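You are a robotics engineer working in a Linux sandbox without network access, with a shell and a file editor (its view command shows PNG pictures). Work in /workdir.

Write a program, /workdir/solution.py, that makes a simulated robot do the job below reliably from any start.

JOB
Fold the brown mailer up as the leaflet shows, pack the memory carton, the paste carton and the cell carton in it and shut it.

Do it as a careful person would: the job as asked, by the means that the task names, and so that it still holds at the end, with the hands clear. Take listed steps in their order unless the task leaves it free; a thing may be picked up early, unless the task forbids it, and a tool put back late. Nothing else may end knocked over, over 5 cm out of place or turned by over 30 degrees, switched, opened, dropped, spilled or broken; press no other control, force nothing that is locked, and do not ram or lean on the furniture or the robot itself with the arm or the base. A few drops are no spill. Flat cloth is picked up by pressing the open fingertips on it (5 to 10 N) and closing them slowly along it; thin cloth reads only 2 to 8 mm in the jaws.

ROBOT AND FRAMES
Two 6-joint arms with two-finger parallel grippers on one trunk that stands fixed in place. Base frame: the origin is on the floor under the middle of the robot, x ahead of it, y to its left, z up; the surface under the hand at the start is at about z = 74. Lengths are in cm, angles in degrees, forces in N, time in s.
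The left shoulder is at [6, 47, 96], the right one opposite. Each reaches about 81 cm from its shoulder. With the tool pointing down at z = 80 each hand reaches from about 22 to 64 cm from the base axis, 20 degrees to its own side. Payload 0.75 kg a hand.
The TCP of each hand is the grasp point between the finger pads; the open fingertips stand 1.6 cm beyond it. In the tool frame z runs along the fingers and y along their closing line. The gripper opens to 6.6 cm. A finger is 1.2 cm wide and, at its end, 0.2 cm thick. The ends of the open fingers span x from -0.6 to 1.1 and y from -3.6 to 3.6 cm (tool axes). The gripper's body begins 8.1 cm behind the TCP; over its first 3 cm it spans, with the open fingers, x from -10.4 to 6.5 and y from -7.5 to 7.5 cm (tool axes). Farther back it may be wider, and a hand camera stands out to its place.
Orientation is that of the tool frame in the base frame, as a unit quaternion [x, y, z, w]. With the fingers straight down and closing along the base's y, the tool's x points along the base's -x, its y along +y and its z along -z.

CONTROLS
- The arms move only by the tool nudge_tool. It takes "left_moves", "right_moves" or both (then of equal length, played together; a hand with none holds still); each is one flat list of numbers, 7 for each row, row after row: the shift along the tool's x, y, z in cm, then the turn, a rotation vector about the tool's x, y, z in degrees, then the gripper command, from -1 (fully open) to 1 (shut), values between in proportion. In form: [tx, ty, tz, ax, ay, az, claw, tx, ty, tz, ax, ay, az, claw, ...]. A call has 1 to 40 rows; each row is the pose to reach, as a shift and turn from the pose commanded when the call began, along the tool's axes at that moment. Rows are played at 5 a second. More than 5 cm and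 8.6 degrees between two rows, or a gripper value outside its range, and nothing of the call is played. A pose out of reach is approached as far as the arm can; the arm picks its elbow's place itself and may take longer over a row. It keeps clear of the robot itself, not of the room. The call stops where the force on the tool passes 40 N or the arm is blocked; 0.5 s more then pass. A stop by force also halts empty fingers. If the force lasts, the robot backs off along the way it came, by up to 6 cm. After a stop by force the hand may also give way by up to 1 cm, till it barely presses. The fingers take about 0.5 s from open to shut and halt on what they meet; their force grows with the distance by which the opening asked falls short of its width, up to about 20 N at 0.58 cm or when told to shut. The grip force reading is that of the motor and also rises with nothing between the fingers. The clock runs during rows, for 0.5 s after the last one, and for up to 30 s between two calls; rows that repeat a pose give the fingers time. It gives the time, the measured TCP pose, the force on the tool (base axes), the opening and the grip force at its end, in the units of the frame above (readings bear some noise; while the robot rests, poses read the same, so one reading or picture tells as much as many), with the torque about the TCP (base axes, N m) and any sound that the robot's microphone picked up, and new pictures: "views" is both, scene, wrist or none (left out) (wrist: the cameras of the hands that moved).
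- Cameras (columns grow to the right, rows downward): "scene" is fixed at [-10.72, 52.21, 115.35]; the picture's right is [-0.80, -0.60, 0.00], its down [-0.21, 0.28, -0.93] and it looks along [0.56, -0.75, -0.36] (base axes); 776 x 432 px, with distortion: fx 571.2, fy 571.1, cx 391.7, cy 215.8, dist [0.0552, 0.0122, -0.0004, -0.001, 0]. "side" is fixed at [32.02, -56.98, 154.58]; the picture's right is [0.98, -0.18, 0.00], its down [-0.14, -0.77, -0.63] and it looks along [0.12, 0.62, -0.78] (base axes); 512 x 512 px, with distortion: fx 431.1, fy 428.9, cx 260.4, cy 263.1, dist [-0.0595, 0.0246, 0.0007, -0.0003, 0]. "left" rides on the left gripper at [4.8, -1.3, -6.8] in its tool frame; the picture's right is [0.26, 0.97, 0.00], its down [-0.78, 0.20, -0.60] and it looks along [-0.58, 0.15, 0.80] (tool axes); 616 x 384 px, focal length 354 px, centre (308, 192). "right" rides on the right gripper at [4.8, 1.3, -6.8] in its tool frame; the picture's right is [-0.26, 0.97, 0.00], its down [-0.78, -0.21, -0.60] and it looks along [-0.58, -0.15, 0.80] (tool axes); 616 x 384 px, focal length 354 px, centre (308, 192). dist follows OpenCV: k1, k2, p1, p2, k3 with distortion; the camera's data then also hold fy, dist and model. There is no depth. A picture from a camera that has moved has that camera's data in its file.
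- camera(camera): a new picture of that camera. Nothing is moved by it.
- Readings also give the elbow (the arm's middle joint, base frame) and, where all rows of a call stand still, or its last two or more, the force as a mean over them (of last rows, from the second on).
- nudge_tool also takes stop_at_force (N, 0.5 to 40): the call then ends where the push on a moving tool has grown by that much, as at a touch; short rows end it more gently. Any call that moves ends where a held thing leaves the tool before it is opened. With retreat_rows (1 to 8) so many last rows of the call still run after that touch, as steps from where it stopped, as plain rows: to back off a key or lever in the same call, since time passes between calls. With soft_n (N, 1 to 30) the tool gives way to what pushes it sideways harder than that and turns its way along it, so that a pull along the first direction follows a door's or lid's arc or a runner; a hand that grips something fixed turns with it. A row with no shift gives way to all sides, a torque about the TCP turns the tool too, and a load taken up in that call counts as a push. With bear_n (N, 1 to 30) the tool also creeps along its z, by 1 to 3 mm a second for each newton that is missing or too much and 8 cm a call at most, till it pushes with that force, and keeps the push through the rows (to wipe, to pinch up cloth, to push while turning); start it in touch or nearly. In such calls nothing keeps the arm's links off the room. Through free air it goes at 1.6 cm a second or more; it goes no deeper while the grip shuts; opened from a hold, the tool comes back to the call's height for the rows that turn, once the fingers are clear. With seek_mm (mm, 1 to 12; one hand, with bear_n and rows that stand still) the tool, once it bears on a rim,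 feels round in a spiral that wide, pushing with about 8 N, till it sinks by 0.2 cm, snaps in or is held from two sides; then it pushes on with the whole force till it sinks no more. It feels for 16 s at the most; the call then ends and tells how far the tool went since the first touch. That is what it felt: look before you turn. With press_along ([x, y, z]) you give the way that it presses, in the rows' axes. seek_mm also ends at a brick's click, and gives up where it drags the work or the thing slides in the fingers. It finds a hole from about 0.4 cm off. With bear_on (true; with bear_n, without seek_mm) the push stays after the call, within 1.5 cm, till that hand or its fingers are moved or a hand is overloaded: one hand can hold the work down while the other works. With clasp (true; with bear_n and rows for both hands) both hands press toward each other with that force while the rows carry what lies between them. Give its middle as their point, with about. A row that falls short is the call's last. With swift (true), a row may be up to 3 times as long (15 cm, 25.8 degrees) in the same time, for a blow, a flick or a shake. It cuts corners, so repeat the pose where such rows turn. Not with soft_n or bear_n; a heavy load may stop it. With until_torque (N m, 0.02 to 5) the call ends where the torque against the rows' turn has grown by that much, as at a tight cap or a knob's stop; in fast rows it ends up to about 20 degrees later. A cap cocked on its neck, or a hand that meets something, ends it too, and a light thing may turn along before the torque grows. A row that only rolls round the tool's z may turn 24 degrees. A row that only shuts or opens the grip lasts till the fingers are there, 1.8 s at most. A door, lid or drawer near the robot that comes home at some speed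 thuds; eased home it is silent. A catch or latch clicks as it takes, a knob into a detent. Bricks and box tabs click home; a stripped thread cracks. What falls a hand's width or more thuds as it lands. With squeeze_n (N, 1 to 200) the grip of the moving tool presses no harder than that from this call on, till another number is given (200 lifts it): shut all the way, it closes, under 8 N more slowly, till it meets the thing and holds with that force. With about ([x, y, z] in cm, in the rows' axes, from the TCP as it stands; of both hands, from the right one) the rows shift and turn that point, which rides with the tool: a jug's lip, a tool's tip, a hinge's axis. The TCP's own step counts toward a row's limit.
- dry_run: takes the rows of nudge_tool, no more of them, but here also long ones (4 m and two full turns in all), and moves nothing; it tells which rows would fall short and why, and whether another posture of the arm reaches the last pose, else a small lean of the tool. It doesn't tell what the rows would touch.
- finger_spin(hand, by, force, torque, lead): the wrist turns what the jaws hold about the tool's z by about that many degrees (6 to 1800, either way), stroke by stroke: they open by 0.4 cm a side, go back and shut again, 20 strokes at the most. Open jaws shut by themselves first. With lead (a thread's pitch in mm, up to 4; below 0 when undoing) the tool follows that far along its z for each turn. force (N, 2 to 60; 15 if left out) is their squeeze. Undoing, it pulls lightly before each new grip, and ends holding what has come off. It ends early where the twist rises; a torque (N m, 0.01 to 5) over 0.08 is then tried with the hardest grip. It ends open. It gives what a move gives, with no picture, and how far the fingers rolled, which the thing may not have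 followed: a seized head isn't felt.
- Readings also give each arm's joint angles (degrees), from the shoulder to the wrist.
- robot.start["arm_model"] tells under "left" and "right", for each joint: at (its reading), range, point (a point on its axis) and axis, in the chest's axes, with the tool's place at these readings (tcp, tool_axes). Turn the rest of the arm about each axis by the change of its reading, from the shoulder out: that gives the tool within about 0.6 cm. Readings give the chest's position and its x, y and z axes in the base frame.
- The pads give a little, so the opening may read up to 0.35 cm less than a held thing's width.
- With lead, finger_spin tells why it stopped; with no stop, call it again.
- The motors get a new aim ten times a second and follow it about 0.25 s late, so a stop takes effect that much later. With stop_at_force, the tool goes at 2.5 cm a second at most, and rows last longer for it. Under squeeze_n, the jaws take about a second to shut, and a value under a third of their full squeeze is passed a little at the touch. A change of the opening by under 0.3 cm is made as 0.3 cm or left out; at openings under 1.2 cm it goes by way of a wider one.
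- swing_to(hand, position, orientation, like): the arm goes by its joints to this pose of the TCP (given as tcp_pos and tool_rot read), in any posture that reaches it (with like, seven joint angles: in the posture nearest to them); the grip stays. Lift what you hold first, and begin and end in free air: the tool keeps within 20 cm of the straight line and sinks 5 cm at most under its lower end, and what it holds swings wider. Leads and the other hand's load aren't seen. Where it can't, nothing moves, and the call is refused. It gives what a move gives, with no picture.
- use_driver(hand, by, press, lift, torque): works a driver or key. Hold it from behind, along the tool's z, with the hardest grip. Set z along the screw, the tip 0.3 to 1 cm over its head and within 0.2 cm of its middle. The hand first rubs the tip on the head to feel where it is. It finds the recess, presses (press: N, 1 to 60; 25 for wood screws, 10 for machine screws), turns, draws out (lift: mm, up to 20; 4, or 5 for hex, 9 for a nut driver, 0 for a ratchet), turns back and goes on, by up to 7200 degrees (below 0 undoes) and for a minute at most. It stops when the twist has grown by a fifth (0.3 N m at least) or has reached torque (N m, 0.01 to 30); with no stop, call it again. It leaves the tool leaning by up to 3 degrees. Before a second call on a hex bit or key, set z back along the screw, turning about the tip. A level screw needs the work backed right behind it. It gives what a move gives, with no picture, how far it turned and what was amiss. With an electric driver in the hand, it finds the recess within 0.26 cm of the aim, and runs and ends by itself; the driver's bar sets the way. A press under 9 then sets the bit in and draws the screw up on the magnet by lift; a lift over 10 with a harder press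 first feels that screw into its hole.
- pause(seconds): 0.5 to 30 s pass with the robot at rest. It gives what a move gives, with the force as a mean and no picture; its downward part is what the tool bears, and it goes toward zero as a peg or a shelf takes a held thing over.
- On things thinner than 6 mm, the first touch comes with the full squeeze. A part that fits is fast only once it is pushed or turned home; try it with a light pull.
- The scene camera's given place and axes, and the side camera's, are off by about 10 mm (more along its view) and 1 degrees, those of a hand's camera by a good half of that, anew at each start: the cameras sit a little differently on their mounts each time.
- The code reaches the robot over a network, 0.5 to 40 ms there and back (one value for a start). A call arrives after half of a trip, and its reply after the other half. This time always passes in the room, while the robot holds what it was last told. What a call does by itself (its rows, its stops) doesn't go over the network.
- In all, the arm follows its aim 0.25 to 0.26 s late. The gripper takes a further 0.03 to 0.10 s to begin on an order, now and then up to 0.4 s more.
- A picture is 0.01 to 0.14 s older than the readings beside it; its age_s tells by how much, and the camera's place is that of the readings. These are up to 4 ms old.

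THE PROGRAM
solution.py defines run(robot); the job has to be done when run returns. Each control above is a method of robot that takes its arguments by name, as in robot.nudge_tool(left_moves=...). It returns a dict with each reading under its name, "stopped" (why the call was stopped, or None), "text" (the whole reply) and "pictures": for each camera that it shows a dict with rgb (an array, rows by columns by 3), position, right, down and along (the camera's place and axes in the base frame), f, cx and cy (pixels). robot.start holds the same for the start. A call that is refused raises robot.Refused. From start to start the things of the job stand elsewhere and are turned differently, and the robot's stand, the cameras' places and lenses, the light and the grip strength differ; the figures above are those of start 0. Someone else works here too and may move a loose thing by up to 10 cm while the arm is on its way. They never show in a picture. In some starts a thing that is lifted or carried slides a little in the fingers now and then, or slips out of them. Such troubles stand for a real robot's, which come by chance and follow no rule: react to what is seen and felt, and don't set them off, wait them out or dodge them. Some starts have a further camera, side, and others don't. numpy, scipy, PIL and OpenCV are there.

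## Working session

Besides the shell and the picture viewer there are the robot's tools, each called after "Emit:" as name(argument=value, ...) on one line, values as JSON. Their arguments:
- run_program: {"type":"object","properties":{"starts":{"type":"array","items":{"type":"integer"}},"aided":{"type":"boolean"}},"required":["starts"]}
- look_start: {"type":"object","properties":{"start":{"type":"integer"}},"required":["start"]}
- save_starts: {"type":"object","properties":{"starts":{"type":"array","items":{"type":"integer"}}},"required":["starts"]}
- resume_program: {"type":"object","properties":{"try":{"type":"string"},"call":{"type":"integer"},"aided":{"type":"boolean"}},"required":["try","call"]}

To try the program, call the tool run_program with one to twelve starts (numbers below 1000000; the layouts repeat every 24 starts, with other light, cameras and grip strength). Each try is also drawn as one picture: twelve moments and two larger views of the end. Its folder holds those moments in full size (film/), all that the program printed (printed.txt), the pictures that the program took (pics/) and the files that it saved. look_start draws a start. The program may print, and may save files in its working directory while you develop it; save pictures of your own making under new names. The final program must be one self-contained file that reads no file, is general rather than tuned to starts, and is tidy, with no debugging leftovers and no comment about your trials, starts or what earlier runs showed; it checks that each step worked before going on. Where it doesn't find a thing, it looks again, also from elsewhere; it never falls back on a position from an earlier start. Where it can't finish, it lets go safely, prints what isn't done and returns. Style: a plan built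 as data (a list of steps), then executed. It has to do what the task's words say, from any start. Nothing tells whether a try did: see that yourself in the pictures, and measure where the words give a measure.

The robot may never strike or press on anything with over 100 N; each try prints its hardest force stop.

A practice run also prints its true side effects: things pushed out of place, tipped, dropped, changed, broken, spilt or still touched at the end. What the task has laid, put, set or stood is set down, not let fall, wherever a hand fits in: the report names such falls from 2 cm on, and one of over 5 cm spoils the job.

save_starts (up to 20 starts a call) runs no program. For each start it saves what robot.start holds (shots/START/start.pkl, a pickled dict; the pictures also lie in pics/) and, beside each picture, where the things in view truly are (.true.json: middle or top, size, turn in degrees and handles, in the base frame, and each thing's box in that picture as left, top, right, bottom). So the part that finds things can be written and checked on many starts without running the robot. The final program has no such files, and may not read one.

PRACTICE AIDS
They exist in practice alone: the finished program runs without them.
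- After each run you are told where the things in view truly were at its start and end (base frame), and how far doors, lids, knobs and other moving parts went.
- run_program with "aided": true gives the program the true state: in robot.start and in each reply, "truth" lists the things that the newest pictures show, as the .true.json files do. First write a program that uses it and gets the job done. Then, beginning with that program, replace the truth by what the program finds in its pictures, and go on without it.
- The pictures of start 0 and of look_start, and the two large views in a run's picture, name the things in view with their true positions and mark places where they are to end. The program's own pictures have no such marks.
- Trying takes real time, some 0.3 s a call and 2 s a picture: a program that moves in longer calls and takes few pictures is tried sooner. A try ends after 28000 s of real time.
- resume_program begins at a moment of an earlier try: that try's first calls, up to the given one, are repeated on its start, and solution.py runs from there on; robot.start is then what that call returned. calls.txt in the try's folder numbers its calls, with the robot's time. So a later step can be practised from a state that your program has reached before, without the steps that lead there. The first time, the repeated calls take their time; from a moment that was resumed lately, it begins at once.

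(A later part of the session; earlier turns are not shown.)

```bash
cd /workdir; cat dev/h.py dev/x.sh dev/rec.py dev/v.py; cat dev/fake2.py; cat dev/clear.py dev/q.py
```

```text
# ---- dev harness
import pickle,sys,os
np.set_printoptions(precision=1,suppress=True,linewidth=200)
OFF20=dict(right=[-0.06,0.44,-0.73,-0.64,3.42,1.66],left=[-0.46,-0.27,0.13,2.31,1.77,3.69])
SHIFT20=dict(right=vec(.58,.27,0),left=vec(.99,.28,0))
LOG=[]
class DevBody(Body):
    def __init__(s,robot,cal20=True):
        s.T={};s.n=0
        Body.__init__(s,robot)
        if cal20:
            for h,a in s.arms.items(): a.offset=vec(*OFF20[h]);a.shift=SHIFT20[h];a.restart()
        s.note(robot.start);s.mark()
    def note(s,r):
        Body.note(s,r);s.truth(r)
    def truth(s,r):
        for t in r.get('truth',[]): s.T[t['name'].replace('brown mailer ','')]=t
    def mark(s):
        LOG.append(dict(n=s.n,t=s.reply['time_s'],T=dict(s.T),r={k:v for k,v in s.reply.items() if k not in('pictures','truth')},
            arms={h:dict(command=a.command,goal=dict(a.goal.__dict__),drift=a.drift) for h,a in s.arms.items()}))
    def send(s,plan,sq):
        s.n+=1
        try: Body.send(s,plan,sq)
        except Stopped as e: print(f'#{s.n} STOP',str(e)[:70]);raise
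        finally: s.mark()
    def resume(s,run,n):
        L=pickle.load(open(f'/workdir/runs/{run}/log.pkl','rb'));t=s.reply['time_s']
        e=min(L[::-1],key=lambda e:abs(e['t']-t));T=dict(s.T);s.T=dict(e['T']);s.T.update(T);s.n=n
        for h,a in s.arms.items(): d=e['arms'][h];a.command=d['command'];a.goal=Hand(**d['goal']);a.drift=d['drift']
        LOG[:]=[f for f in L if f['t']<=e['t']]
    def cam(s,c):
        r=s.robot.camera(camera=c);s.n+=1;s.truth(r);s.reply['time_s']=r.get('time_s',s.reply['time_s']);s.mark();return r
    def wait(s,t):
        s.note(s.robot.pause(seconds=t));s.n+=1;s.mark()
    def assume(s,x,y,th):
        if type(s.robot).__name__=='Fake': s.T['brown mailer'].update(centre=[x,y,74.15],yaw=th-90)
    def fresh(s,n,t):
        old=s.__dict__.setdefault('said',{});new=abs(old.get(n,0)-t['now'])>1.5
        if new: old[n]=t['now']
        return new
    def pose(s):
        m=s.T['brown mailer'];return vec(*m['centre'][:2],74.),m['yaw']+90
    def say(s,label='',*hs):
        m=s.T['brown mailer'];o,th=s.pose();M=rot_z(th)
        sh=lambda n:''.join(w[0] for w in n.split()).upper().replace('LW','Lw') if 0 else ''.join(w[0] for w in n.split()).upper()
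        out=f"#{s.n} {label} M{m['centre'][0]},{m['centre'][1]},{m['centre'][2]-74.15:.1f},{th:.0f},t{m['tilt']} "+' '.join(f"{sh(n)}={t['now']:.0f}" for n,t in sorted(s.T.items()) if 'now' in t and s.fresh(n,t))
        for h in hs:
            a=s[h];out+=f" |{h[0]} {M.T@(a.goal.tip-o)} e{M.T@(a.now(a.goal.finger).tip-a.goal.tip)} w{a.width:.1f}"
        print(out,*[l for l in s.reply['text'].split('\n') if 'sound' in l or 'hear' in l or 'click' in l])
class Fr:
    "mailer frame, mirrored for side -1"
    def __init__(f,o,th,s=1): f.o=o;f.M=rot_z(th)@np.diag([1,s,1]);f.s=s
    def __call__(f,p,axes,width=0.,finger=0,push=(0,0,0),shut=False):
        return Hand(f.o+f.M@vec(*p),f.M@axes@np.diag([1,f.s,1]),width,finger*f.s,f.M@vec(*push),shut)
def run(robot):
    b=DevBody(robot)
    try: job(b)
    except Failed as e: print('FAILED',e);b.say('fail','left','right')
    finally: pickle.dump(LOG,open('log.pkl','wb'))
def mailer(b):
    o,th=b.pose();return Mailer(o[0],o[1],th,{n.replace('lid wing','wing').replace('tuck flap','tuck'):t['now'] for n,t in b.T.items() if 'now' in t})
def crease(m,name,x):
    parent,c,out,_=PANELS[name];R,o=m.frame(parent);G=Fr(o+R@vec(x,c[1],0),0);G.M=R@np.diag([1,out[1],1]);G.s=out[1];return G
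#!/bin/bash
cd /workdir; cat src/core.py src/model.py src/sight.py src/bench.py $(ls src/layout.py src/ops.py 2>/dev/null) dev/rec.py "$1" > solution.py

# ---- dev recorder
import pickle,time,sys,os
np.set_printoptions(precision=2,suppress=True,linewidth=200)
class Rec:
    def __init__(s,robot):
        s.robot=robot;s.Refused=robot.Refused;s.start=robot.start;s.log=[];s.T={};s.n=0;s.keep('start',{},robot.start)
    def keep(s,name,k,r):
        for t in r.get('truth',[]): s.T[t['name'].replace('brown mailer ','')]=t
        e={a:b for a,b in r.items() if a not in('pictures','arm_model')}
        e['pictures']={c:dict(p,rgb=cv2.imencode('.png',p['rgb'])[1]) for c,p in r.get('pictures',{}).items()}
        s.log.append((s.n,name,k,e,dict(s.T)));s.last=r
    def __getattr__(s,name):
        if name.startswith('__'): raise AttributeError(name)
        def call(**k):
            r=getattr(s.robot,name)(**k);s.n+=1;s.keep(name,k,r);return r
        return call
    def save(s): pickle.dump(s.log,open('rec.pkl','wb'))
# offline vision harness
import pickle,json,glob,sys,time,os
for f in('core','model','sight','bench','layout','ops'):
    if os.path.exists(f'/workdir/src/{f}.py'): exec(compile(open(f'/workdir/src/{f}.py').read(),f,'exec'))
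np.set_printoptions(precision=2,suppress=True,linewidth=200)
class Rb:
    def __init__(s,d): s.start=d
def shot(s):
    d=pickle.load(open(f'/workdir/shots/{s}/start.pkl','rb'));T={}
    for f in glob.glob(f'/workdir/shots/{s}/pics/*.true.json'):
        for t in json.load(open(f))['things']: T[t['name']]=t
    return d,T
class Replay:
    "gives back the recorded replies in order"
    class Refused(Exception): pass
    def __init__(s,run): s.log=pickle.load(open(glob.glob(f'/workdir/runs/{run}/rec.pkl')[0],'rb'));s.i=0;s.start=s.get(0)
    def get(s,i):
        n,name,k,e,s.T=s.log[i];return dict(e,pictures={c:dict(p,rgb=cv2.imdecode(p['rgb'],1)) for c,p in e['pictures'].items()})
    def __getattr__(s,name):
        if name.startswith('__'): raise AttributeError(name)
        def call(**k):
            s.i+=1;assert s.log[s.i][1]==name,(s.i,name,s.log[s.i][1]);return s.get(s.i)
        return call
def true_place(T,n='brown mailer'): t=T[n];return vec(*t['centre'][:2],t['yaw']+90*(n=='brown mailer'))
def overlay(*S,scale=1):
    v=S[0].view;im=v.picture['rgb'][:,:,::-1].copy();im[v.masked]=im[v.masked]*.7+(40,0,40)
    im=cv2.resize(im,None,fx=scale,fy=scale,interpolation=cv2.INTER_CUBIC if scale>1 else cv2.INTER_AREA)
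    for s in S:
        vt=s.votes()
        for p,k,o,st in zip(s.pixels,vt,s.outer,s.strength):
            if np.abs(p).max()<3000: cv2.circle(im,tuple(((p+.5)*scale).astype(int)),1 if scale<=1 else 2,(255,0,0) if np.isnan(st) else ((0,255,0) if o else (0,255,255)) if k>0 else (0,0,255),-1)
    return im
def tile(ims,n,out='/tmp/m.png'):
    H=max(i.shape[0] for i in ims);W=max(i.shape[1] for i in ims);ims=[cv2.copyMakeBorder(i,0,H-i.shape[0],0,W-i.shape[1],0) for i in ims]
    while len(ims)%n: ims.append(np.zeros_like(ims[0]))
    cv2.imwrite(out,np.vstack([np.hstack(ims[i:i+n]) for i in range(0,len(ims),n)]))
import sys,pickle,json,glob,os,numpy as np
from scipy.spatial.transform import Rotation as Rot
G={};exec(open('/workdir/solution.py').read(),G);exec(open('/workdir/dev/clear.py').read(),G)
from scipy.spatial import cKDTree
class Fake:
    class Refused(Exception): pass
    def __init__(s,n,run=None,call=None):
        s.start=pickle.load(open(f'/workdir/shots/{n}/start.pkl','rb'));T={}
        for f in glob.glob(f'/workdir/shots/{n}/pics/*.true.json'):
            for t in json.load(open(f))['things']: T[t['name']]=t
        s.start['truth']=list(T.values())
        s.c={h:(np.array(s.start[h+'_tcp_pos']),Rot.from_quat(s.start[h+'_tool_rot']).as_matrix()) for h in('left','right')}
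        if run:
            L=pickle.load(open(glob.glob(f'/workdir/runs/{run}*/log.pkl')[0],'rb'));e=[e for e in L if e['n']==call][-1]
            s.start.update(e['r']);s.start['truth']=list(e['T'].values());s.c={h:e['arms'][h]['command'] for h in s.c}
        s.d=dict(s.start);s.q={h:G['inverse'](h,*s.c[h]) for h in s.c}
    def nudge_tool(s,**k):
        path={h:[(*s.c[h],s.d[h+'_grip_width'])] for h in s.c}
        for h in s.c:
            if h+'_moves' not in k: continue
            r=np.array(k[h+'_moves']).reshape(-1,7);p0,R0=s.c[h];assert len(r)<=40;w_=set()
            for w in r:
                p=p0+R0@w[:3];R=R0@Rot.from_rotvec(w[3:6],degrees=True).as_matrix();q=G['inverse'](h,p,R)
                if (abs(q[4])<8 or np.abs(q-s.q[h]).max()>30) and 'q' not in w_: print('FAKE WARN',h,p,q);w_.add('q')
                s.q[h]=q;path[h].append((p,R,3.3*(1-w[6])))
            s.c[h]=(p,R);s.d[h+'_tcp_pos']=list(p);s.d[h+'_tool_rot']=list(Rot.from_matrix(R).as_quat());s.d[h+'_grip_width']=max(3.3*(1-w[6]),5.9 if 'squeeze_n' in k else 0)
        worst=(9,)
        for i in range(1,max(map(len,path.values())),2):
            P={}
            for h,v in path.items():
                p,R,w=v[min(i,len(v)-1)];g=G['Hand'](p,R,w);P[h]=G['gparts'](h,g.moved(g.lever))
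            d,j=cKDTree(np.vstack(list(P['left'].values()))).query(np.vstack(list(P['right'].values())));nm=lambda h,i:[k for k,v in P[h].items() for _ in v][i]
            worst=min(worst,(round(d.min(),1),nm('left',j[d.argmin()]),nm('right',d.argmin()),i))
        if worst[0]<3: print('FAKE ARMS',*worst)
        return dict(s.d,text='',stopped=None)
    def camera(s,**k): return dict(s.d)
    def pause(s,**k): return dict(s.d)
os.chdir('/tmp');a=sys.argv
G['run'](Fake(int(a[1]),*((a[2],int(a[3])) if len(a)>2 else ())))
# offline clearance + drawing; exec after core/model
def _box(x,y,z,n=1.2):
    g=[np.linspace(a,b,max(2,int(abs(b-a)/n)+1)) for a,b in(x,y,z)];P=np.stack(np.meshgrid(*g,indexing='ij'),-1).reshape(-1,3)
    return P[np.any([(P[:,i]==g[i][0])|(P[:,i]==g[i][-1]) for i in range(3)],0)]
def gparts(side,h):
    parts={};w=h.width/2
    for s in(1,-1):
        for nm,Z in(('tip',np.arange(1.6,-.5,-.4)),('fin',np.arange(-.8,-8.1,-.6))):
            P=[]
            for z in Z:
                f=lambda v:np.interp(-z,[-1.6,2.09,5.5,8.1],v)
                for x in np.linspace(f([-.17,-1.49,-3,-3]),f([.8,1.59,3,3]),5):
                    for y in(f([0,0,0,0]),f([.26,1.74,2.6,2.8])): P.append((x,s*(w+y),z))
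            parts[nm+'+-'[s<0]]=np.array(P)
    c=-1.3*SIDES[side]
    parts['rail']=_box((-3,3),(-7.5,7.5),(-10,-8.1));parts['body']=_box((-3.5,3.5),(-3.5,3.5),(-20,-8.1));parts['cube']=_box((3.5,6.4),(c-2.2,c+2.2),(-10,-6.8));parts['mount']=_box((-11,-3.5),(-3,3),(-14,-11))
    out={k:h.tcp+P@h.axes.T for k,P in parts.items()}
    q=inverse(side,h.tcp,h.axes)
    if q is not None:
        _,pts=forward(side,q,True);a,b=pts[3],pts[2];d=unit(b-a);u=unit(np.cross(d,[0,0,1]));v=np.cross(d,u)
        out['arm']=np.array([a+d*t+3*(u*cos(k)+v*sin(k)) for t in range(-2,30,2) for k in range(0,360,45)])
    return out
def pdist(m,name,P):
    R,o=m.frame(name);L=(P-o)@R;poly=np.array(PANELS[name][3],float);a=poly;b=np.roll(poly,-1,0);e=b-a
    t=np.clip(((L[:,None,:2]-a)*e).sum(2)/(e*e).sum(1),0,1);d=np.linalg.norm(L[:,None,:2]-a-t[...,None]*e,axis=2).min(1)
    cr=e[:,0]*(L[:,None,1]-a[:,1])-e[:,1]*(L[:,None,0]-a[:,0]);ins=(cr>=-1e-9).all(1)|(cr<=1e-9).all(1);d[ins]=0
    z=L[:,2]-.15;D=np.hypot(d,z)-.15
    if ins.any() and z[ins].min()<-.15 and z[ins].max()>.15 and np.abs(z[ins]).min()<.45: return -min(-z[ins].min(),z[ins].max())-.15
    return D.min()
def clear(m,lim=1.,skip=(),**hands):
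    out=[];G={s:gparts(s,h) for s,h in hands.items()}
    for s,g in G.items():
        for k,P in g.items():
            if not k.startswith('tip') and P[:,2].min()-74<lim: out.append((P[:,2].min()-74,s[0]+k,'table'))
            for n in PANELS:
                if k.startswith('tip') and n in skip: continue
                d=pdist(m,n,P)
                if d<(lim if k[:3] not in('tip','fin') else .3): out.append((d,s[0]+k,''.join(w[0] for w in n.split()).upper() if n not in('floor','tuck') and 'wing' not in n else n))
    if len(G)==2:
        from scipy.spatial import cKDTree
        for k,P in G['left'].items():
            for j,Q_ in G['right'].items():
                d=cKDTree(P).query(Q_)[0].min()
                if d<2.5: out.append((d,'l'+k,'r'+j))
    return ' '.join(f'{a}/{b}:{d:.1f}' for d,a,b in sorted(out)[:6])
def draw(m,views=((200,30),(270,10),(180,89)),size=330,span=46,label='',**hands):
    ims=[]
    for az,el in views:
        f=-(heading(az+m.turn)*cos(el)+vec(0,0,sin(el)));r=unit(np.cross(f,[0,0,1]));d=np.cross(f,r);c=m.origin+vec(0,0,8);im=np.full((size,size,3),255,np.uint8)
        pr=lambda P:(np.c_[(P-c)@r,(P-c)@d]*size/span+size/2).astype(np.int32);it=[]
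        for n in PANELS:
            P=m.outline(n);sh=.6+.4*abs(m.frame(n)[0][:,2]@unit(vec(.3,.5,.8)));it.append((((P-c)@f).mean(),pr(P),(90*sh,160*sh,220*sh)))
        for s,h in hands.items():
            g=gparts(s,h)
            for k in'+-': g['fin'+k]=np.vstack([g['fin'+k],g.pop('tip'+k)])
            for k,P in g.items(): it.append((((P-c)@f).mean(),cv2.convexHull(pr(P))[:,0],(200,120,90) if s=='left' else (110,170,110)))
        for _,p,col in sorted(it,key=lambda t:-t[0]):
            o=im.copy();cv2.fillPoly(o,[p],col);im=cv2.addWeighted(o,.7,im,.3,0);cv2.polylines(im,[p],True,(0,0,0))
        cv2.putText(im,label,(3,14),0,.45,(0,0,200));ims.append(im)
    return np.hstack(ims)
for f in('src/core','src/model','dev/h','dev/ops','dev/clear'): exec(open(f'/workdir/{f}.py').read())
def Q(h,hand):
    q=inverse(h,hand.tcp,hand.axes);return None if q is None else q.round().astype(int)
ST=pickle.load(open('/workdir/shots/20/start.pkl','rb'));ARM={s:Arm(s,ST) for s in SIDES}
def E(h,*hands): return round(float(ARM[h].ease(hands)),1)
```

```bash
cd /workdir; ls runs | tail -30; ls runs/057*; for r in 043 044 045 046 050 052 054 055 056 057 058 059 060 061; do f=$(ls runs/$r*/solution.py 2>/dev/null); if [ -n "$f" ]; then echo "== $r"; sed -n '/^def job/,$p' $f; fi; done
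```

```text
036_start20
037_start20
038_start20
039_start20
040_start20
041_start20
042_start20
043_start20
044_start20
045_start20
046_start20
047_start20
048_start20
049_start20
050_start20
051_start20
052_start20
053_start20
054_start20
055_start20
056_start20
057_start20
058_start20
059_start20
060_start20
061_start20
062_start0
062_start15
062_start21
062_start3
calls.txt
film
film.png
log.pkl
pics
printed.txt
solution.py
== 043
def job(b):
    steer(b,(42,-12,0));b.cam('right')
    scoop2(b,'right','right back ear',8,4.55,10);scoop2(b,'right','right front ear',-8,4.55)
    F=here(b);R=aim(-80,40,10);b.swing(left=F((-1.5,1,6),R));hold(b,'left',F,(-1.5,1),R,14)
    earlift(b,'right','right back ear','back wall',8.2,25);earlift(b,'right','right front ear','front wall',-8.2,-25);b.cam('scene')
== 044
def job(b):
    b.resume('043_start20');park(b,'right')
    F=here(b);R=aim(-80,45,10);b.swing(left=F((-1.5,1,6),R));hold(b,'left',F,(-1.5,1),R,14)
    earlift(b,'right','right back ear','back wall',8.2,25,15);earlift(b,'right','right front ear','front wall',-8.2,-25,18);b.cam('scene')
== 045
def job(b):
    b.resume('044_start20');unhold(b,'left',5)
    F=here(b);R=aim(-90,43,180);b.swing(left=F((2,13,5),R));hold(b,'left',F,(2,13),R,16)
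    backsweep(b);park(b,'right');frontsweep(b)
== 046
def job(b):
    b.resume('045_start20');F=here(b);S=lambda *a,**k:frontpose(F,*a,**k)
    b.move(right=[S(a,f=(a-70)/17) for a in (85,100,115,130,141)]);b.wait(30);look(b,'held','left')
    b.move(right=[S(a,f=(a-75)/17) for a in (130,115,100,85)]+[S(70,off=1)]);look(b,'rest','left');b.wait(20);look(b,'later','left')
    b.move(right=b['right'].goal.raised(6));park(b,'right');unhold(b,'left',12)
    R=aim(-90,38,0);b.swing(left=F((-.7,2,.3),R).backed(14).raised(3));b.move(left=F((-.7,2,2),R).backed(4));hold(b,'left',F,(-.7,2),R,14)
    earfold(b,'right',1);earfold(b,'right',-1);b.cam('scene')
== 050
def job(b):
    b.resume('049_start20',46)
    backsweep(b,139);park(b,'right');frontsweep(b,y=5);b.move(right=b['right'].goal.raised(4).moved(vec(0,-8,0)));wallpinch(b,'right');unhold(b,'left',9)
    earfold(b,'left',1);earfold(b,'left',-1);b.move(left=b['left'].goal.raised(8));park(b,'left');unpinch(b,'right');park(b,'right');wallpinch(b,'left')
    earfold(b,'right',-1);earfold(b,'right',1);upright(b,'right')
== 052
def job(b):
    b.resume('049_start20',46)
    backsweep(b);park(b,'right');frontsweep(b,y=5);b.move(right=b['right'].goal.raised(4).moved(vec(0,-8,0)));wallpinch(b,'right');unhold(b,'left',9)
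    earfold(b,'left',1);earfold(b,'left',-1);b.move(left=b['left'].goal.raised(8));park(b,'left');unpinch(b,'right');park(b,'right');wallpinch(b,'left')
    earfold(b,'right',-1);earfold(b,'right',1);upright(b,'right');edgelift(b,'right');roll(b,'right')
== 054
def job(b):
    b.resume('052_start20',97)
    earfold(b,'right',1);b.move(right=b['right'].goal.raised(5));edgelift(b,'right',top=74)
    if type(b.robot).__name__!='Fake': upright(b,'right',91)
    roll(b,'right');seat(b,'right');letgo(b,'right')
== 055
def job(b):
    b.resume('054_start20',136)
    g=b['right'].goal
    for f in(10,20): b.move(dwell=3,right=replace(g,push=vec(0,0,-f)).moved(vec(0,0,.4)));look(b,f'pinch push {f}','right')
    b.move(right=g.moved(vec(0,0,.5)));letgo(b,'right');toppress(b,'right')
== 056
def job(b):
    b.resume('055_start20',152)
    park(b,'right');unpinch(b,'left');park(b,'left');b.cam('left');wallpinch(b,'right');edgelift(b,'left',top=74);roll(b,'left');seat(b,'left');toppress(b,'left',(10,))
    park(b,'left');unpinch(b,'right');park(b,'right');look(b,'end','left','right','scene')
== 057
def job(b):
    b.resume('056_start20',177)
    finish(b,'left');seat(b,'left');toppress(b,'left',(10,))
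    park(b,'left');unpinch(b,'right');park(b,'right');look(b,'end','left','right','scene')
== 058
def job(b):
    b.resume('057_start20',200)
    tuckfold(b,'right',top=100,back=-12)
    park(b,'right');tophold(b,'left');wingfold(b,'right');park(b,'right');unhold(b,'left');park(b,'left')
    tophold(b,'right');wingfold(b,'left');park(b,'left');unhold(b,'right');park(b,'right');look(b,'end','left','right','scene')
== 059
def job(b):
    b.resume('057_start20',200)
    wallpinch(b,'left');wingfold(b,'right');park(b,'right');unpinch(b,'left');park(b,'left')
    wallpinch(b,'right');wingfold(b,'left');park(b,'left');unpinch(b,'right');b.cam('scene')
    tuckfold(b,'right',top=96,back=-3);shut(b,'right');park(b,'right');look(b,'end','left','right','scene')
== 060
def job(b):
    b.resume('059_start20',242)
    shut(b,'right');park(b,'right');b.wait(10);look(b,'end','left','right','scene')
== 061
def job(b):
    b.resume('060_start20',252);h='right';F=here(b,-1);cam=90;u=6.5;g=b[h].goal
    print((F.M.T@g.axes).round(2),lidpose(F,76,90,25).axes.round(2))
    b.move(step=1.2,squeeze=200,**{h:[lidpose(F,75,cam,25,w=g.width+.8,u=u,f=4),lidpose(F,76,cam,8,w=6.6,u=u,f=5)]});look(b,'open','scene')
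    b.move(step=1.2,**{h:[lidpose(F,80,cam,8,w=6.6,u=u,f=7),lidpose(F,90,cam,8,w=6.6,u=u,f=12)]},dwell=5);b.say('pressed',h);look(b,'shut','scene');b.wait(10)
    b.move(**{h:[lidpose(F,90,cam,8,w=6.6,u=u,z=z) for z in(0,1,6)]});look(b,'off','scene',h)
    park(b,'right');b.wait(30);look(b,'end','left','right','scene')
```

```bash
cd /workdir; for r in 043 044 049 052 054 056 057 059 060 061; do echo "== $r"; cut -c1-150 runs/$r*/printed.txt | head -60; done; sed -n '/^def job/,$p' runs/049*/solution.py; sed -n '/^def shut/,/^def job/p' runs/060*/solution.py | tail -18
```

```text
== 043
#4 steer M42.2,-11.6,-0.1,-2,t0  |l [-0.3 10.5  0.3] e[0.7 0.4 0.1] w0.0 |r [  2.9 -11.2   0.3] e[ 0.4 -0.3  0.1] w0.0
#5 up M42.1,-11.6,0.0,-2,t0 
#11 scoop w0=5.1 M41.9,-11.9,0.0,-3,t0 RBE=15 |r [ 8.3 -7.6  0.3] e[-0.8 -0.4  0.1] w1.6
#13 rest M42.2,-11.4,0.0,-2,t0 RBE=15
#18 scoop w0=4.75 M42.4,-11.3,0.0,-2,t0 RBE=15 RFE=46 |r [-8.2 -8.2  0.3] e[-0.2 -0.1  0.1] w4.5
#20 rest M42.5,-11.0,0.0,-2,t0 RBE=15 RFE=19
FAILED out of reach
#21 fail M42.5,-11.0,0.0,-2,t0 RBE=15 RFE=19 |l [-0.9  6.   6.1] e[0. 0. 0.] w0.0 |r [-8.3 -8.5  6.3] e[ 0.  0. -0.] w6.6
== 044
#27 under M42.5,-10.9,-0.1,-2,t0 RBE=29 RFE=19 |r [  8.2 -11.4   1.7] e[-0.3 -0.1 -0.6] w3.3
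#29 pinch M42.5,-10.9,-0.1,-2,t0 RBE=48 RFE=19 |r [ 8.2 -9.7  1.6] e[ 0.1 -0.  -0. ] w0.2
#30 lifted M42.4,-10.9,-0.1,-3,t0 BW=64 RBE=49 RFE=19 |r [ 5.4 -9.6  3.5] e[ 0.  -0.   0.3] w0.2
#33 rest M42.4,-10.9,-0.1,-3,t0 BW=26 RBE=26 RFE=19
#36 under M42.4,-10.9,-0.1,-3,t0 BW=26 RBE=26 RFE=37 |r [ -8.2 -11.2   1.5] e[0.  0.1 0.1] w3.3
#38 pinch M42.4,-10.9,-0.1,-3,t0 BW=26 RBE=26 RFE=51 |r [-8.2 -9.7  1.6] e[0.2 0.  0.1] w0.2
#39 lifted M42.6,-10.7,-0.1,-1,t0 BW=26 FW=65 RBE=26 RFE=49 |r [-5.7 -9.7  3.5] e[ 0.5  0.1 -0.1] w0.2
#42 rest M42.4,-10.8,-0.1,-3,t0 BW=26 FW=30 RBE=26 RFE=25
== 049
#52 over M42.4,-10.8,0.0,-3,t0 BW=35 FW=29 L=33 RBE=26 RFE=18 |l [ 0.9 13.4  0.3] e[-0.2  0.1  0. ] w0.0 |r [-5.1 -5.9  7.1] e[-1.3  0.  -0.4] w4.0
#54 rest M42.4,-10.8,-0.1,-3,t0 BW=35 FW=29 L=33 RBE=10 RFE=18 |l [ 0.9 13.4  0.3] e[-0.2  0.1  0. ] w0.0 |r [  8.9 -15.9  12.4] e[-0.2  0.3 -0.2] w4.
#60 over M42.4,-10.8,-0.1,-2,t0 BW=78 FW=140 LFE=-7 LWT=2 L=20 RBE=10 RFE=-8 |l [ 1.1 13.4  0.3] e[-0.1  0.2  0. ] w0.0 |r [-1.4  5.   3.4] e[0.1 0.4 
#62 rest M42.5,-10.8,-0.1,-2,t0 BW=78 FW=83 LWT=2 L=20 RBE=10 |l [ 1.  13.4  0.3] e[-0.2  0.2  0. ] w0.0 |r [-7.9  5.1  9.9] e[-0.1 -0.  -0.2] w0.0
#72 60 M42.4,-10.7,-0.1,-2,t0 BW=93 FW=83 L=20 RBE=61 |l [0.  4.4 0.3] e[ 0.   0.2 -0. ] w0.0 |r [  3.5 -10.3   2.8] e[-0.3  0.3 -0. ] w0.0
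#75 over M42.8,-10.5,-0.1,0,t0 BW=89 FW=83 L=20 RBE=88 RLW=8 |l [-0.2  4.2  0.3] e[ 0.2  0.4 -0. ] w0.0 |r [ 2.7 -6.9  2.8] e[ 1.5 -1.8  0.1] w0.0
#77 rest M42.7,-10.5,-0.1,0,t0 BW=79 FW=83 L=20 RBE=46 |l [-0.1  4.2  0.3] e[ 0.2  0.4 -0. ] w0.0 |r [  2.6 -13.3   5.5] e[-0.3  0.4 -0.2] w0.0
#81 60 M42.7,-10.4,-0.1,0,t0 BW=79 FW=91 L=20 RBE=46 RFE=61 |l [-0.1  4.1  0.3] e[ 0.2  0.4 -0. ] w0.0 |r [ -3.5 -10.4   2.8] e[-0.   0.4  0.3] w0.0
#84 over M42.7,-10.4,-0.1,0,t0 BW=79 FW=71 L=20 RBE=46 RFE=138 |l [-0.1  4.1  0.3] e[ 0.2  0.4 -0. ] w0.0 |r [-3.1 -6.9  2.8] e[-0.2  0.5  0.2] w0.0
#86 rest M42.7,-10.4,-0.1,0,t0 BW=79 FW=71 L=20 RBE=46 RFE=70 |l [-0.1  4.1  0.3] e[ 0.2  0.4 -0. ] w0.0 |r [ -3.3 -13.1   5.5] e[-0.3  0.3  0.1] w0.0
== 052
#52 over M42.3,-10.8,-0.1,-3,t0 BW=35 FW=30 LBE=-23 L=9 RBE=-24 RFE=24 |l [ 1.  13.4  0.3] e[-0.2  0.1  0. ] w0.0 |r [-1.4 -6.3  5.4] e[-1.1  0.2 -0.4
#55 rest M42.3,-10.8,-0.1,-3,t0 BW=35 FW=30 LBE=-10 L=9 RBE=-3 RFE=24 |l [ 1.  13.4  0.3] e[-0.2  0.1  0. ] w0.0 |r [  8.6 -15.9   8.5] e[-0.3  0.4 -0
#61 over M42.4,-10.8,-0.1,-3,t0 BW=86 FW=141 LBE=-10 LFE=-9 LWT=2 RBE=-3 RFE=-11 |l [ 0.9 13.4  0.3] e[-0.2  0.2 -0. ] w0.0 |r [-1.6  5.   3.4] e[0.3 
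#63 rest M42.4,-10.8,-0.1,-3,t0 BW=86 FW=83 LBE=-10 LWT=2 RBE=-3 |l [ 0.9 13.4  0.3] e[-0.2  0.2 -0. ] w0.0 |r [-8.   5.   9.9] e[-0.1 -0.  -0.2] w0.0
#69 wallpinch M42.3,-10.7,-0.1,-3,t0 BW=86 FW=87 LBE=-10 LWT=2 RBE=-3 |r [-5.  -3.1  4.2] e[-0.3  0.2  0.1] w0.2
#74 over M42.3,-10.8,-0.1,-2,t0 BW=70 FW=88 LBE=126 RBE=-3 |l [3.1 6.6 3.2] e[0.5 0.1 0. ] w0.0 |r [-5.1 -2.9  4.2] e[-0.3  0.2  0.1] w0.2
#76 rest M42.3,-10.8,0.0,-2,t0 BW=70 FW=88 LBE=71 RBE=-3
#80 over M42.3,-10.8,0.0,-2,t0 BW=70 FW=88 LBE=71 LFE=151 RBE=-3 |l [-2.9  6.6  3.2] e[-0.3 -0.2 -0.1] w0.0 |r [-5.1 -2.9  4.2] e[-0.3  0.2  0.1] w0.2
#82 rest M42.3,-10.8,0.0,-2,t0 BW=70 FW=88 LBE=71 LFE=86 RBE=-3
#91 wallpinch M42.6,-10.6,0.0,-2,t0 BW=70 FW=87 LBE=71 LFE=86 RBE=-3 |l [-5.2  2.9  4.2] e[-0.1  0.1 -0.2] w0.2
#95 over M42.6,-10.6,0.0,-2,t0 BW=70 FW=87 LBE=71 LFE=86 RBE=-3 RFE=156 |l [-5.2  2.9  4.2] e[-0.1  0.1 -0.2] w0.2 |r [-3.  -6.6  3.2] e[-0.7  0.4 -0.
#97 rest M42.6,-10.6,0.0,-2,t0 BW=70 FW=87 LBE=71 LFE=86 RBE=-3 RFE=89
#101 over M42.9,-10.1,-0.1,0,t0 BW=69 FW=88 LBE=71 LFE=86 RBE=126 RFE=89 |l [-5.4  2.6  4.2] e[ 0.2  0.3 -0.2] w0.2 |r [ 3.3 -7.2  3.2] e[0.2 0.3 0.3]
#103 rest M42.9,-10.1,0.0,0,t0 BW=69 FW=88 LBE=71 LFE=86 RBE=71 RFE=89
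#107 pushed M42.8,-10.2,0.1,-1,t2 BW=93 FW=91 LBE=71 LFE=86 RBE=71 RFE=89 |l [-5.4  2.6  4.2] e[ 0.1  0.4 -0.2] w0.2 |r [ 5.1 -6.   8.7] e[-0.6  0.2 -
#109 upright M42.8,-10.2,0.0,-1,t0 BW=87 FW=88 LBE=71 LFE=86 RBE=71 RFE=89
#115 top M42.8,-10.1,-0.1,-1,t0 BW=76 FW=89 LBE=71 LFE=86 RBE=86 RFE=89 RIW=7 ROW=78 RWT=8 |l [-5.4  2.5  4.2] e[ 0.2  0.5 -0.2] w0.2 |r [-2.5 -9.9 11
#118 rest M42.8,-10.1,0.0,-1,t0 BW=76 FW=89 LBE=71 LFE=86 RBE=71 RFE=89 ROW=37 |l [-5.4  2.5  4.2] e[ 0.2  0.5 -0.2] w0.2 |r [ -2.5 -21.8  11.8] e[-0.
#122 up M42.8,-10.1,0.0,-1,t0 BW=73 FW=89 LBE=71 LFE=86 RBE=90 RFE=90 RIW=9 ROW=90 RWT=11 |l [-5.4  2.5  4.2] e[ 0.2  0.5 -0.2] w0.2 |r [-0.7 -7.9 10.
#125 level M42.8,-10.1,-0.1,-1,t0 BW=73 FW=89 LBE=71 LFE=86 RBE=88 RFE=89 RIW=36 ROW=86 RWT=72 |l [-5.4  2.5  4.2] e[ 0.2  0.5 -0.2] w0.2 |r [-0.7 -4.
#127 225 M42.8,-10.1,-0.1,-1,t0 BW=74 FW=89 LBE=71 LFE=86 RBE=89 RFE=89 RIW=81 ROW=88 RWT=63 |l [-5.4  2.5  4.2] e[ 0.2  0.5 -0.2] w0.2 |r [-0.7 -4.8 
#129 265 M42.8,-10.1,-0.1,-1,t0 BW=74 FW=88 LBE=71 LFE=86 RBE=89 RFE=89 RIW=111 ROW=90 RWT=59 |l [-5.4  2.5  4.2] e[ 0.2  0.5 -0.2] w0.2 |r [-0.7 -7.5
#132 squeezed M42.8,-10.1,-0.1,-1,t0 BW=74 FW=88 LBE=71 LFE=86 RBE=90 RFE=90 RIW=122 ROW=90 RWT=58 |l [-5.4  2.5  4.2] e[ 0.2  0.5 -0.2] w0.2 |r [-0.7
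#135 rest M42.7,-10.2,0.0,-2,t0 BW=74 FW=89 LBE=71 LFE=86 RBE=80 RFE=89 RIW=68 ROW=64 RWT=38 |l [-5.3  2.5  4.2] e[ 0.1  0.4 -0.2] w0.2 |r [-3.  -8.4 
== 054
#102 over M43.0,-10.1,-0.1,0,t0 BW=56 FW=88 LBE=71 LFE=86 RBE=143 RFE=89 |l [-5.5  2.6  4.2] e[ 0.2  0.4 -0.2] w0.2 |r [ 4.3 -6.4  3.2] e[ 0.7 -0.1  0
#104 rest M43.0,-10.1,0.0,0,t0 BW=65 FW=88 LBE=71 LFE=86 RBE=84 RFE=89
#111 top M43.0,-9.9,-0.1,0,t0 BW=65 FW=89 LBE=71 LFE=86 RBE=84 RFE=89 RIW=7 ROW=69 RWT=8 |l [-5.5  2.4  4.2] e[ 0.3  0.5 -0.2] w0.2 |r [ -2.5 -12.3  1
#114 rest M43.0,-9.9,0.0,0,t0 BW=65 FW=89 LBE=71 LFE=86 RBE=84 RFE=89 ROW=31 |l [-5.5  2.4  4.2] e[ 0.3  0.5 -0.2] w0.2 |r [ -2.5 -23.3   9.9] e[-0.2 
#118 pushed M42.9,-10.0,0.1,0,t2 BW=93 FW=91 LBE=71 LFE=86 RBE=87 RFE=89 ROW=31 |l [-5.4  2.5  4.2] e[ 0.3  0.5 -0.2] w0.2 |r [ 5.2 -6.1  8.8] e[-0.7 
#120 upright M42.9,-10.0,0.0,0,t0 BW=87 FW=89 LBE=71 LFE=86 RBE=84 RFE=89 ROW=31
#124 up M42.9,-10.0,0.0,0,t0 BW=87 FW=89 LBE=71 LFE=86 RBE=90 RFE=90 RIW=9 ROW=90 RWT=11 |l [-5.4  2.5  4.2] e[ 0.3  0.5 -0.2] w0.2 |r [-0.7 -7.9 10.3
#126 level M42.9,-10.0,-0.1,0,t0 BW=86 FW=89 LBE=71 LFE=86 RBE=89 RFE=89 RIW=11 ROW=87 RWT=94 |l [-5.4  2.5  4.2] e[ 0.3  0.5 -0.2] w0.2 |r [-0.7 -4.2
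#128 225 M42.9,-10.0,-0.1,0,t0 BW=86 FW=89 LBE=71 LFE=86 RBE=89 RFE=89 RIW=45 ROW=89 RWT=97 |l [-5.4  2.5  4.2] e[ 0.3  0.5 -0.2] w0.2 |r [-0.7 -4.8  
#130 265 M42.9,-10.0,-0.1,-1,t0 BW=86 FW=88 LBE=71 LFE=86 RBE=89 RFE=89 RIW=66 ROW=89 RWT=96 |l [-5.5  2.4  4.2] e[ 0.3  0.5 -0.2] w0.2 |r [-0.6 -7.5 
#132 squeezed M42.9,-10.0,-0.1,-1,t0 BW=86 FW=88 LBE=71 LFE=86 RBE=89 RFE=89 RIW=78 ROW=89 RWT=87 |l [-5.5  2.4  4.2] e[ 0.3  0.5 -0.2] w0.2 |r [-0.6 
#135 pressed M42.8,-10.1,-0.1,-1,t0 BW=86 FW=88 LBE=71 LFE=86 RBE=89 RFE=89 RIW=78 ROW=89 RWT=87 |l [-5.4  2.5  4.2] e[ 0.2  0.4 -0.2] w0.2 |r [-0.5 -
#138 rest M43.0,-9.9,-0.1,0,t0 BW=86 FW=87 LBE=71 LFE=86 RBE=90 RFE=90 RIW=109 ROW=90 RWT=70 |l [-5.5  2.4  4.2] e[ 0.3  0.5 -0.2] w0.2 |r [-3.3 -8.6 
== 056
#161 wallpinch M42.8,-10.3,0.1,-1,t2 BW=88 FW=89 LBE=71 LFE=86 RBE=89 RFE=89 RIW=85 ROW=90 RWT=95 |r [-5.2 -3.   4.2] e[-0.2  0.1  0. ] w0.2
#167 top M42.7,-10.5,0.0,-1,t0 BW=88 FW=89 LBE=86 LFE=87 LIW=7 LOW=65 LWT=12 RBE=89 RFE=89 RIW=85 ROW=90 RWT=95 |l [-2.4 12.3 11.4] e[-0.4 -0.1 -0.3] 
#170 rest M42.7,-10.5,0.0,-1,t0 BW=88 FW=89 LBE=86 LFE=86 LOW=28 LWT=4 RBE=89 RFE=89 RIW=85 ROW=90 RWT=95 |l [-2.4 23.3  9.9] e[-0.  -0.1 -0.3] w3.0 |
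#174 up M42.7,-10.5,0.0,-1,t0 BW=88 FW=89 LBE=90 LFE=90 LIW=8 LOW=90 LWT=14 RBE=89 RFE=89 RIW=85 ROW=90 RWT=95 |l [-0.7  7.7 10.2] e[-0.1 -0.2 -0.1] w
#176 level M42.7,-10.5,-0.1,-1,t0 BW=88 FW=89 LBE=89 LFE=89 LIW=15 LOW=87 LWT=94 RBE=89 RFE=89 RIW=85 ROW=90 RWT=95 |l [-0.7  4.2  6.1] e[-0.1  0.3 -0
#178 225 M42.7,-10.5,-0.1,-1,t0 BW=88 FW=89 LBE=89 LFE=89 LIW=47 LOW=89 LWT=98 RBE=89 RFE=89 RIW=85 ROW=90 RWT=95 |l [-0.7  5.   3.6] e[ 0.4  0.5 -0.3
#180 265 M42.5,-10.3,0.0,0,t0 BW=88 FW=89 LBE=89 LFE=89 LIW=67 LOW=89 LWT=95 RBE=89 RFE=89 RIW=85 ROW=90 RWT=95 |l [-0.4  7.5  2.6] e[ 0.1 -0.6  0.2] 
#182 squeezed M42.5,-10.3,-0.1,0,t0 BW=88 FW=89 LBE=89 LFE=89 LIW=74 LOW=89 LWT=90 RBE=89 RFE=89 RIW=85 ROW=90 RWT=95 |l [-0.4  7.8  2.7] e[ 0.1 -0.8 
#184 slid M42.5,-10.2,-0.1,1,t0 BW=88 FW=89 LBE=89 LFE=89 LIW=77 LOW=89 LWT=88 RBE=89 RFE=89 RIW=85 ROW=90 RWT=95 |l [-0.2  7.7  1.5] e[-0.8 -1.2 -0.4
#185  M42.5,-10.2,-0.1,1,t0 BW=88 FW=89 LBE=89 LFE=89 LIW=77 LOW=89 LWT=88 L=-3 RBE=89 RFE=89 RIW=85 ROW=90 RWT=95
#187 let go M42.4,-10.1,0.0,1,t0 BW=88 FW=89 LBE=85 LFE=86 LIW=44 LOW=49 LWT=53 RBE=89 RFE=89 RIW=85 ROW=90 RWT=94
#190 top 10 M42.4,-10.2,-0.1,1,t0 BW=88 FW=89 LBE=85 LFE=86 LIW=54 LOW=47 LWT=66 RBE=89 RFE=89 RIW=85 ROW=90 RWT=94 |l [0.  8.6 6.7] e[-0.1  0.1 -0. ]
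#192 off M42.4,-10.2,-0.1,1,t0 BW=88 FW=89 LBE=84 LFE=86 LIW=44 LOW=47 LWT=53 RBE=89 RFE=89 RIW=85 ROW=90 RWT=94 |l [ 0.   8.6 12. ] e[ 0.1  0.2 -0.8]
#198 end M42.7,-10.0,-0.1,0,t0 BW=88 FW=89 LBE=84 LFE=86 LIW=44 LOW=47 LWT=52 RBE=89 RFE=89 RIW=85 ROW=90 RWT=94 |l [-5.7 30.  16. ] e[-0. -0. -0.] w0
== 057
#180 jam M42.8,-10.6,-0.1,-1,t0 BW=88 FW=89 LBE=90 LFE=90 LIW=111 LOW=90 LWT=69 RBE=89 RFE=89 RIW=85 ROW=90 RWT=94 |l [-0.8  6.7  2.1] e[1.  1.3 0.5] 
#182 lifted M42.4,-10.1,-0.1,1,t0 BW=88 FW=89 LBE=90 LFE=90 LIW=111 LOW=90 LWT=69 RBE=89 RFE=89 RIW=85 ROW=90 RWT=94 |l [-0.1  7.6  3. ] e[ 0.1  0.4 -
#184 level M42.4,-10.1,-0.1,1,t0 BW=88 FW=89 LBE=90 LFE=90 LIW=110 LOW=90 LWT=70 RBE=89 RFE=89 RIW=85 ROW=90 RWT=94 |l [-0.1  7.6  2.6] e[0.3 0.3 0. ]
#186 slid M42.4,-10.1,-0.1,1,t0 BW=88 FW=89 LBE=89 LFE=90 LIW=96 LOW=90 LWT=84 RBE=89 RFE=89 RIW=85 ROW=90 RWT=94 |l [-0.1  7.6  1.4] e[-0.6  0.3 -0.9
#187  M42.4,-10.1,-0.1,1,t0 BW=88 FW=89 LBE=89 LFE=90 LIW=96 LOW=90 LWT=84 L=-6 RBE=89 RFE=89 RIW=85 ROW=90 RWT=94 heard: click
#189 let go M42.4,-10.1,0.0,1,t0 BW=89 FW=89 LBE=89 LFE=89 LIW=96 LOW=90 LWT=83 RBE=89 RFE=89 RIW=85 ROW=90 RWT=94
#192 top 10 M42.4,-10.1,-0.1,1,t0 BW=89 FW=89 LBE=90 LFE=90 LIW=96 LOW=90 LWT=83 L=-2 RBE=89 RFE=89 RIW=85 ROW=90 RWT=94 |l [-0.   8.5  6.7] e[-0.   0
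#194 off M42.4,-10.1,0.0,1,t0 BW=89 FW=89 LBE=89 LFE=89 LIW=96 LOW=90 LWT=83 RBE=89 RFE=89 RIW=85 ROW=90 RWT=94 |l [-0.   8.5 12. ] e[ 0.1  0.2 -0.8] 
#200 end M42.5,-10.2,-0.1,0,t0 BW=89 FW=89 LBE=89 LFE=89 LIW=96 LOW=90 LWT=83 RBE=89 RFE=89 RIW=85 ROW=90 RWT=94 |l [-5.5 30.2 16. ] e[-0.1 -0.1 -0. ]
== 059
#205 wallpinch M42.5,-10.1,0.1,0,t1 BW=89 FW=89 LBE=89 LFE=89 LIW=96 LOW=90 LWT=83 RBE=89 RFE=89 RIW=85 ROW=90 RWT=94 |l [-5.1  2.9  4.2] e[-0.2  0.1 
#211 wing M42.4,-10.0,-0.1,0,t0 L=-6 RLW=172 |l [-5.   2.8  4.2] e[-0.1  0.3 -0.4] w0.2 |r [ 3.8 -3.7 11.6] e[ 1.  -0.4  0.2] w0.0
#213 rest M42.4,-10.0,0.0,0,t0 L=-2 RLW=102 |l [-5.   2.8  4.2] e[-0.1  0.3 -0.4] w0.2 |r [  0.2 -14.   12.9] e[-0.2  0.4  0. ] w0.0
#221 wallpinch M42.4,-10.5,0.0,1,t1 RLW=104 |r [-5.  -2.9  4.2] e[-0.2 -0.  -0.1] w0.2
#227 wing M42.4,-10.5,-0.1,1,t0 LLW=172 L=-6 |l [ 3.7  3.6 11.6] e[ 1.3  0.6 -0.1] w0.0 |r [-5.  -2.9  4.2] e[-0.2 -0.  -0.1] w0.2
#229 rest M42.4,-10.5,0.0,1,t0 LLW=102 L=-2 |l [ 0.1 13.9 12.9] e[-0.1 -0.2 -0.4] w0.0 |r [-5.  -2.9  4.2] e[-0.2 -0.  -0.1] w0.2
#239 tuck M42.4,-10.0,0.3,1,t4 L=9 RLW=102 TF=94 |l [-4.9 30.1 16. ] e[ 0.1 -0.   0.2] w0.0 |r [ 3.6 -0.1 16.3] e[-0.1 -0.1 -0.2] w0.2
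#242 rest M42.2,-10.0,-0.1,1,t0 L=1 TF=55 |l [-4.7 30.1 16. ] e[ 0.1 -0.   0.2] w0.0 |r [-2.5 -0.1 20.9] e[-0. -0. -0.] w4.0
#246 corner M42.3,-9.9,0.0,1,t0 L=3 TF=112 |l [-4.8 30.  16. ] e[ 0.1 -0.   0.2] w0.0 |r [ 1.6 -0.1 14.7] e[-0.1  0.1  0.3] w4.0
#248 20 M42.3,-9.6,0.0,2,t0 BW=91 L=22 RIW=87 RWT=92 |l [-4.3 29.8 16. ] e[ 0.1 -0.   0.2] w0.0 |r [-1.  -0.4 13.1] e[-0.6  0.5  0. ] w3.6
#250 40 M42.2,-9.7,-0.1,1,t0 L=41 |l [-4.7 29.8 16. ] e[ 0.1 -0.   0.3] w0.0 |r [-2.8 -0.3 10.6] e[-0.7  0.4  0.1] w3.6
#253 65 M42.8,-9.7,-0.1,1,t0 L=57 TF=102 |l [-5.3 29.8 16. ] e[ 0.1 -0.   0.3] w0.0 |r [-4.7 -0.3  7.7] e[0.  0.5 0.9] w3.8
#254 pressed M41.4,-9.8,-0.1,2,t0 FW=91 L=87 TF=39 |r [-2.1 -0.2  6.5] e[-0.5  0.2  0.3] w6.2
#255 shut M41.4,-9.8,-0.1,2,t0  |l [-3.4 29.9 16. ] e[ 0.1 -0.   0.3] w0.0 |r [-2.1 -0.2  6.5] e[-0.5  0.2  0.3] w6.2
#259 off M41.4,-9.8,-0.1,2,t0 L=54 TF=53 |l [-3.4 29.9 16. ] e[ 0.1 -0.   0.3] w0.0 |r [-2.1 -0.2 12.6] e[-0.2  0.1 -0.2] w6.0
#263 end M41.4,-9.8,-0.1,2,t0  |l [-3.4 29.9 16. ] e[ 0.1 -0.   0.3] w0.0 |r [ -5.2 -24.   16. ] e[-0.3  0.2 -0. ] w6.0
== 060
#246 corner M43.0,-9.9,-0.1,2,t0 BW=91 FW=90 LBE=89 LFE=89 LIW=97 LLW=102 LOW=90 LWT=83 L=27 RBE=89 RFE=89 RIW=87 RLW=102 ROW=90 RWT=92 TF=113 |l [-5.
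#248 squeezed M42.9,-10.0,-0.1,2,t0 L=29 TF=115 |l [-4.8 30.2 16. ] e[ 0.1 -0.   0.2] w0.0 |r [-1.9  0.  12.4] e[-0.3 -0.  -0.3] w4.0
#251 45 M42.7,-10.0,0.0,1,t0 L=50 |l [-5.2 30.1 16. ] e[ 0.1 -0.   0.2] w0.0 |r [-3.4  0.   9.8] e[-0.3 -0.1 -0.3] w3.8
FAILED stopped in row 3 (right hand): the held thing left the tool; the commanded pose is now the measured one
#252 fail M43.0,-10.1,-0.1,0,t0 L=75 TF=102 |l [-5.9 30.1 16.3] e[0. 0. 0.] w0.0 |r [-3.6 -0.   7.2] e[0. 0. 0.] w3.6
== 061
[[ 0.  -0.8  0.6]
 [ 1.   0.  -0. ]
 [-0.  -0.6 -0.8]] [[ 0.  -0.9  0.4]
 [-1.  -0.  -0. ]
 [ 0.  -0.4 -0.9]]
#254 open M42.3,-10.0,-0.1,0,t0 BW=91 FW=90 LBE=90 LFE=89 LIW=97 LLW=102 LOW=90 LWT=83 L=81 RBE=89 RFE=89 RIW=87 RLW=102 ROW=90 RWT=92 TF=98 |l [-5.2 
#255 pressed M42.0,-10.2,-0.1,-1,t0 L=92 TF=88 |r [-0.4  0.1  6.6] e[-1.2  0.  -0.4] w6.5
#256 shut M42.0,-10.2,-0.1,-1,t0  |l [-5.4 30.1 16.3] e[0. 0. 0.] w0.0 |r [-0.4  0.1  6.6] e[-1.2  0.  -0.4] w6.5
#260 off M42.2,-10.1,-0.1,-1,t0  |l [-5.6 30.  16.3] e[ 0. -0.  0.] w0.0 |r [-0.5 -0.  12.6] e[-0.2  0.1 -0.3] w6.6
#265 end M42.2,-10.1,-0.1,-1,t0  |l [-5.6 30.  16.3] e[0. 0. 0.] w0.0 |r [ -4.8 -24.   16. ] e[-0.3  0.1 -0. ] w6.6
def job(b):
    b.resume('044_start20',42);unhold(b,'left',5)
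    F=here(b);R=aim(-90,43,180);b.swing(left=F((1,13.5,5),R));hold(b,'left',F,(1,13.5),R,18)
    backsweep(b);park(b,'right');frontsweep(b,y=5);park(b,'right');unhold(b,'left',14);floorhold(b,'left')
    earfold(b,'right',1,135);earfold(b,'right',-1,130);b.cam('scene')
    cam,=b.choose(h,path,(90,-90));P=path(cam)
    b.swing(**{h:P[0].raised(6)});b.move(step=1.2,**{h:[P[0].raised(1)]+P[:5]});look(b,'corner','scene',h)
    b.move(step=1.5,**{h:P[5:7]});look(b,'20','scene');b.move(step=1.5,**{h:P[7:9]});look(b,'40','scene');b.move(step=1.5,**{h:P[9:]});look(b,'65','scene',h)
    b.move(step=1.2,**{h:[lidpose(F,66,cam,35,u=7.7,f=2),lidpose(F,78,cam,25,f=3),lidpose(F,90,cam,15,f=4),lidpose(F,91,cam,15,f=9)]},dwell=5);b.say('pressed',h);look(b,'shut','scene');b.wait(10)
    b.move(**{h:[lidpose(F,90,cam,15,z=z) for z in(0,1,6)]});look(b,'off','scene',h)
def shut(b,h,T0=60,T=122,L0=25):
    F=here(b,SIDES[h]);C=lambda L,T,cam,**k:cornerpose(F,L,T,cam,lam=max(0,L-L0),**k)
    dn=lambda g,f:replace(g,push=vec(0,0,-f))
    path=lambda cam:[dn(C(0,t,cam,gap=.6),f) for t,f in zip(np.linspace(T0,T-4,5),(0,3,4,5,6))]+[dn(C(L,T-2,cam,gap=.4),6) for L in(8,16,L0)]+[dn(C(L,T,cam,gap=-.2),4) for L in(L0,35,45,52,59,66)]
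    cam,=b.choose(h,path,(90,-90));P=path(cam)
    b.swing(**{h:P[0].raised(6)});b.move(step=1.2,**{h:[P[0].raised(1)]+P[:8]});look(b,'corner','scene',h)
    b.move(squeeze=11,dwell=3,**{h:P[8]});look(b,'squeezed',h)
    b.move(step=1.5,**{h:P[9:11]});look(b,'45','scene',h);b.move(step=1.5,**{h:P[11:]});look(b,'66','scene',h)
    g=P[-1];u=9.94-(g.by_finger(-g.finger).tip-F.o-F.M@lidpt(66,0,0,.15)).__matmul__(F.M@vec(sin(66),0,-cos(66)));print('u',u)
    b.move(step=1.2,squeeze=200,**{h:[lidpose(F,68,cam,25,w=g.width+.8,u=u,f=4),lidpose(F,72,cam,8,w=6.6,u=u,f=5)]});look(b,'open','scene')
    b.move(step=1.2,**{h:[lidpose(F,80,cam,8,w=6.6,u=u,f=7),lidpose(F,90,cam,8,w=6.6,u=u,f=12)]},dwell=5);b.say('pressed',h);look(b,'shut','scene');b.wait(10)
    b.move(**{h:[lidpose(F,90,cam,8,w=6.6,u=u,z=z) for z in(0,1,6)]});look(b,'off','scene',h)
def job(b):
```

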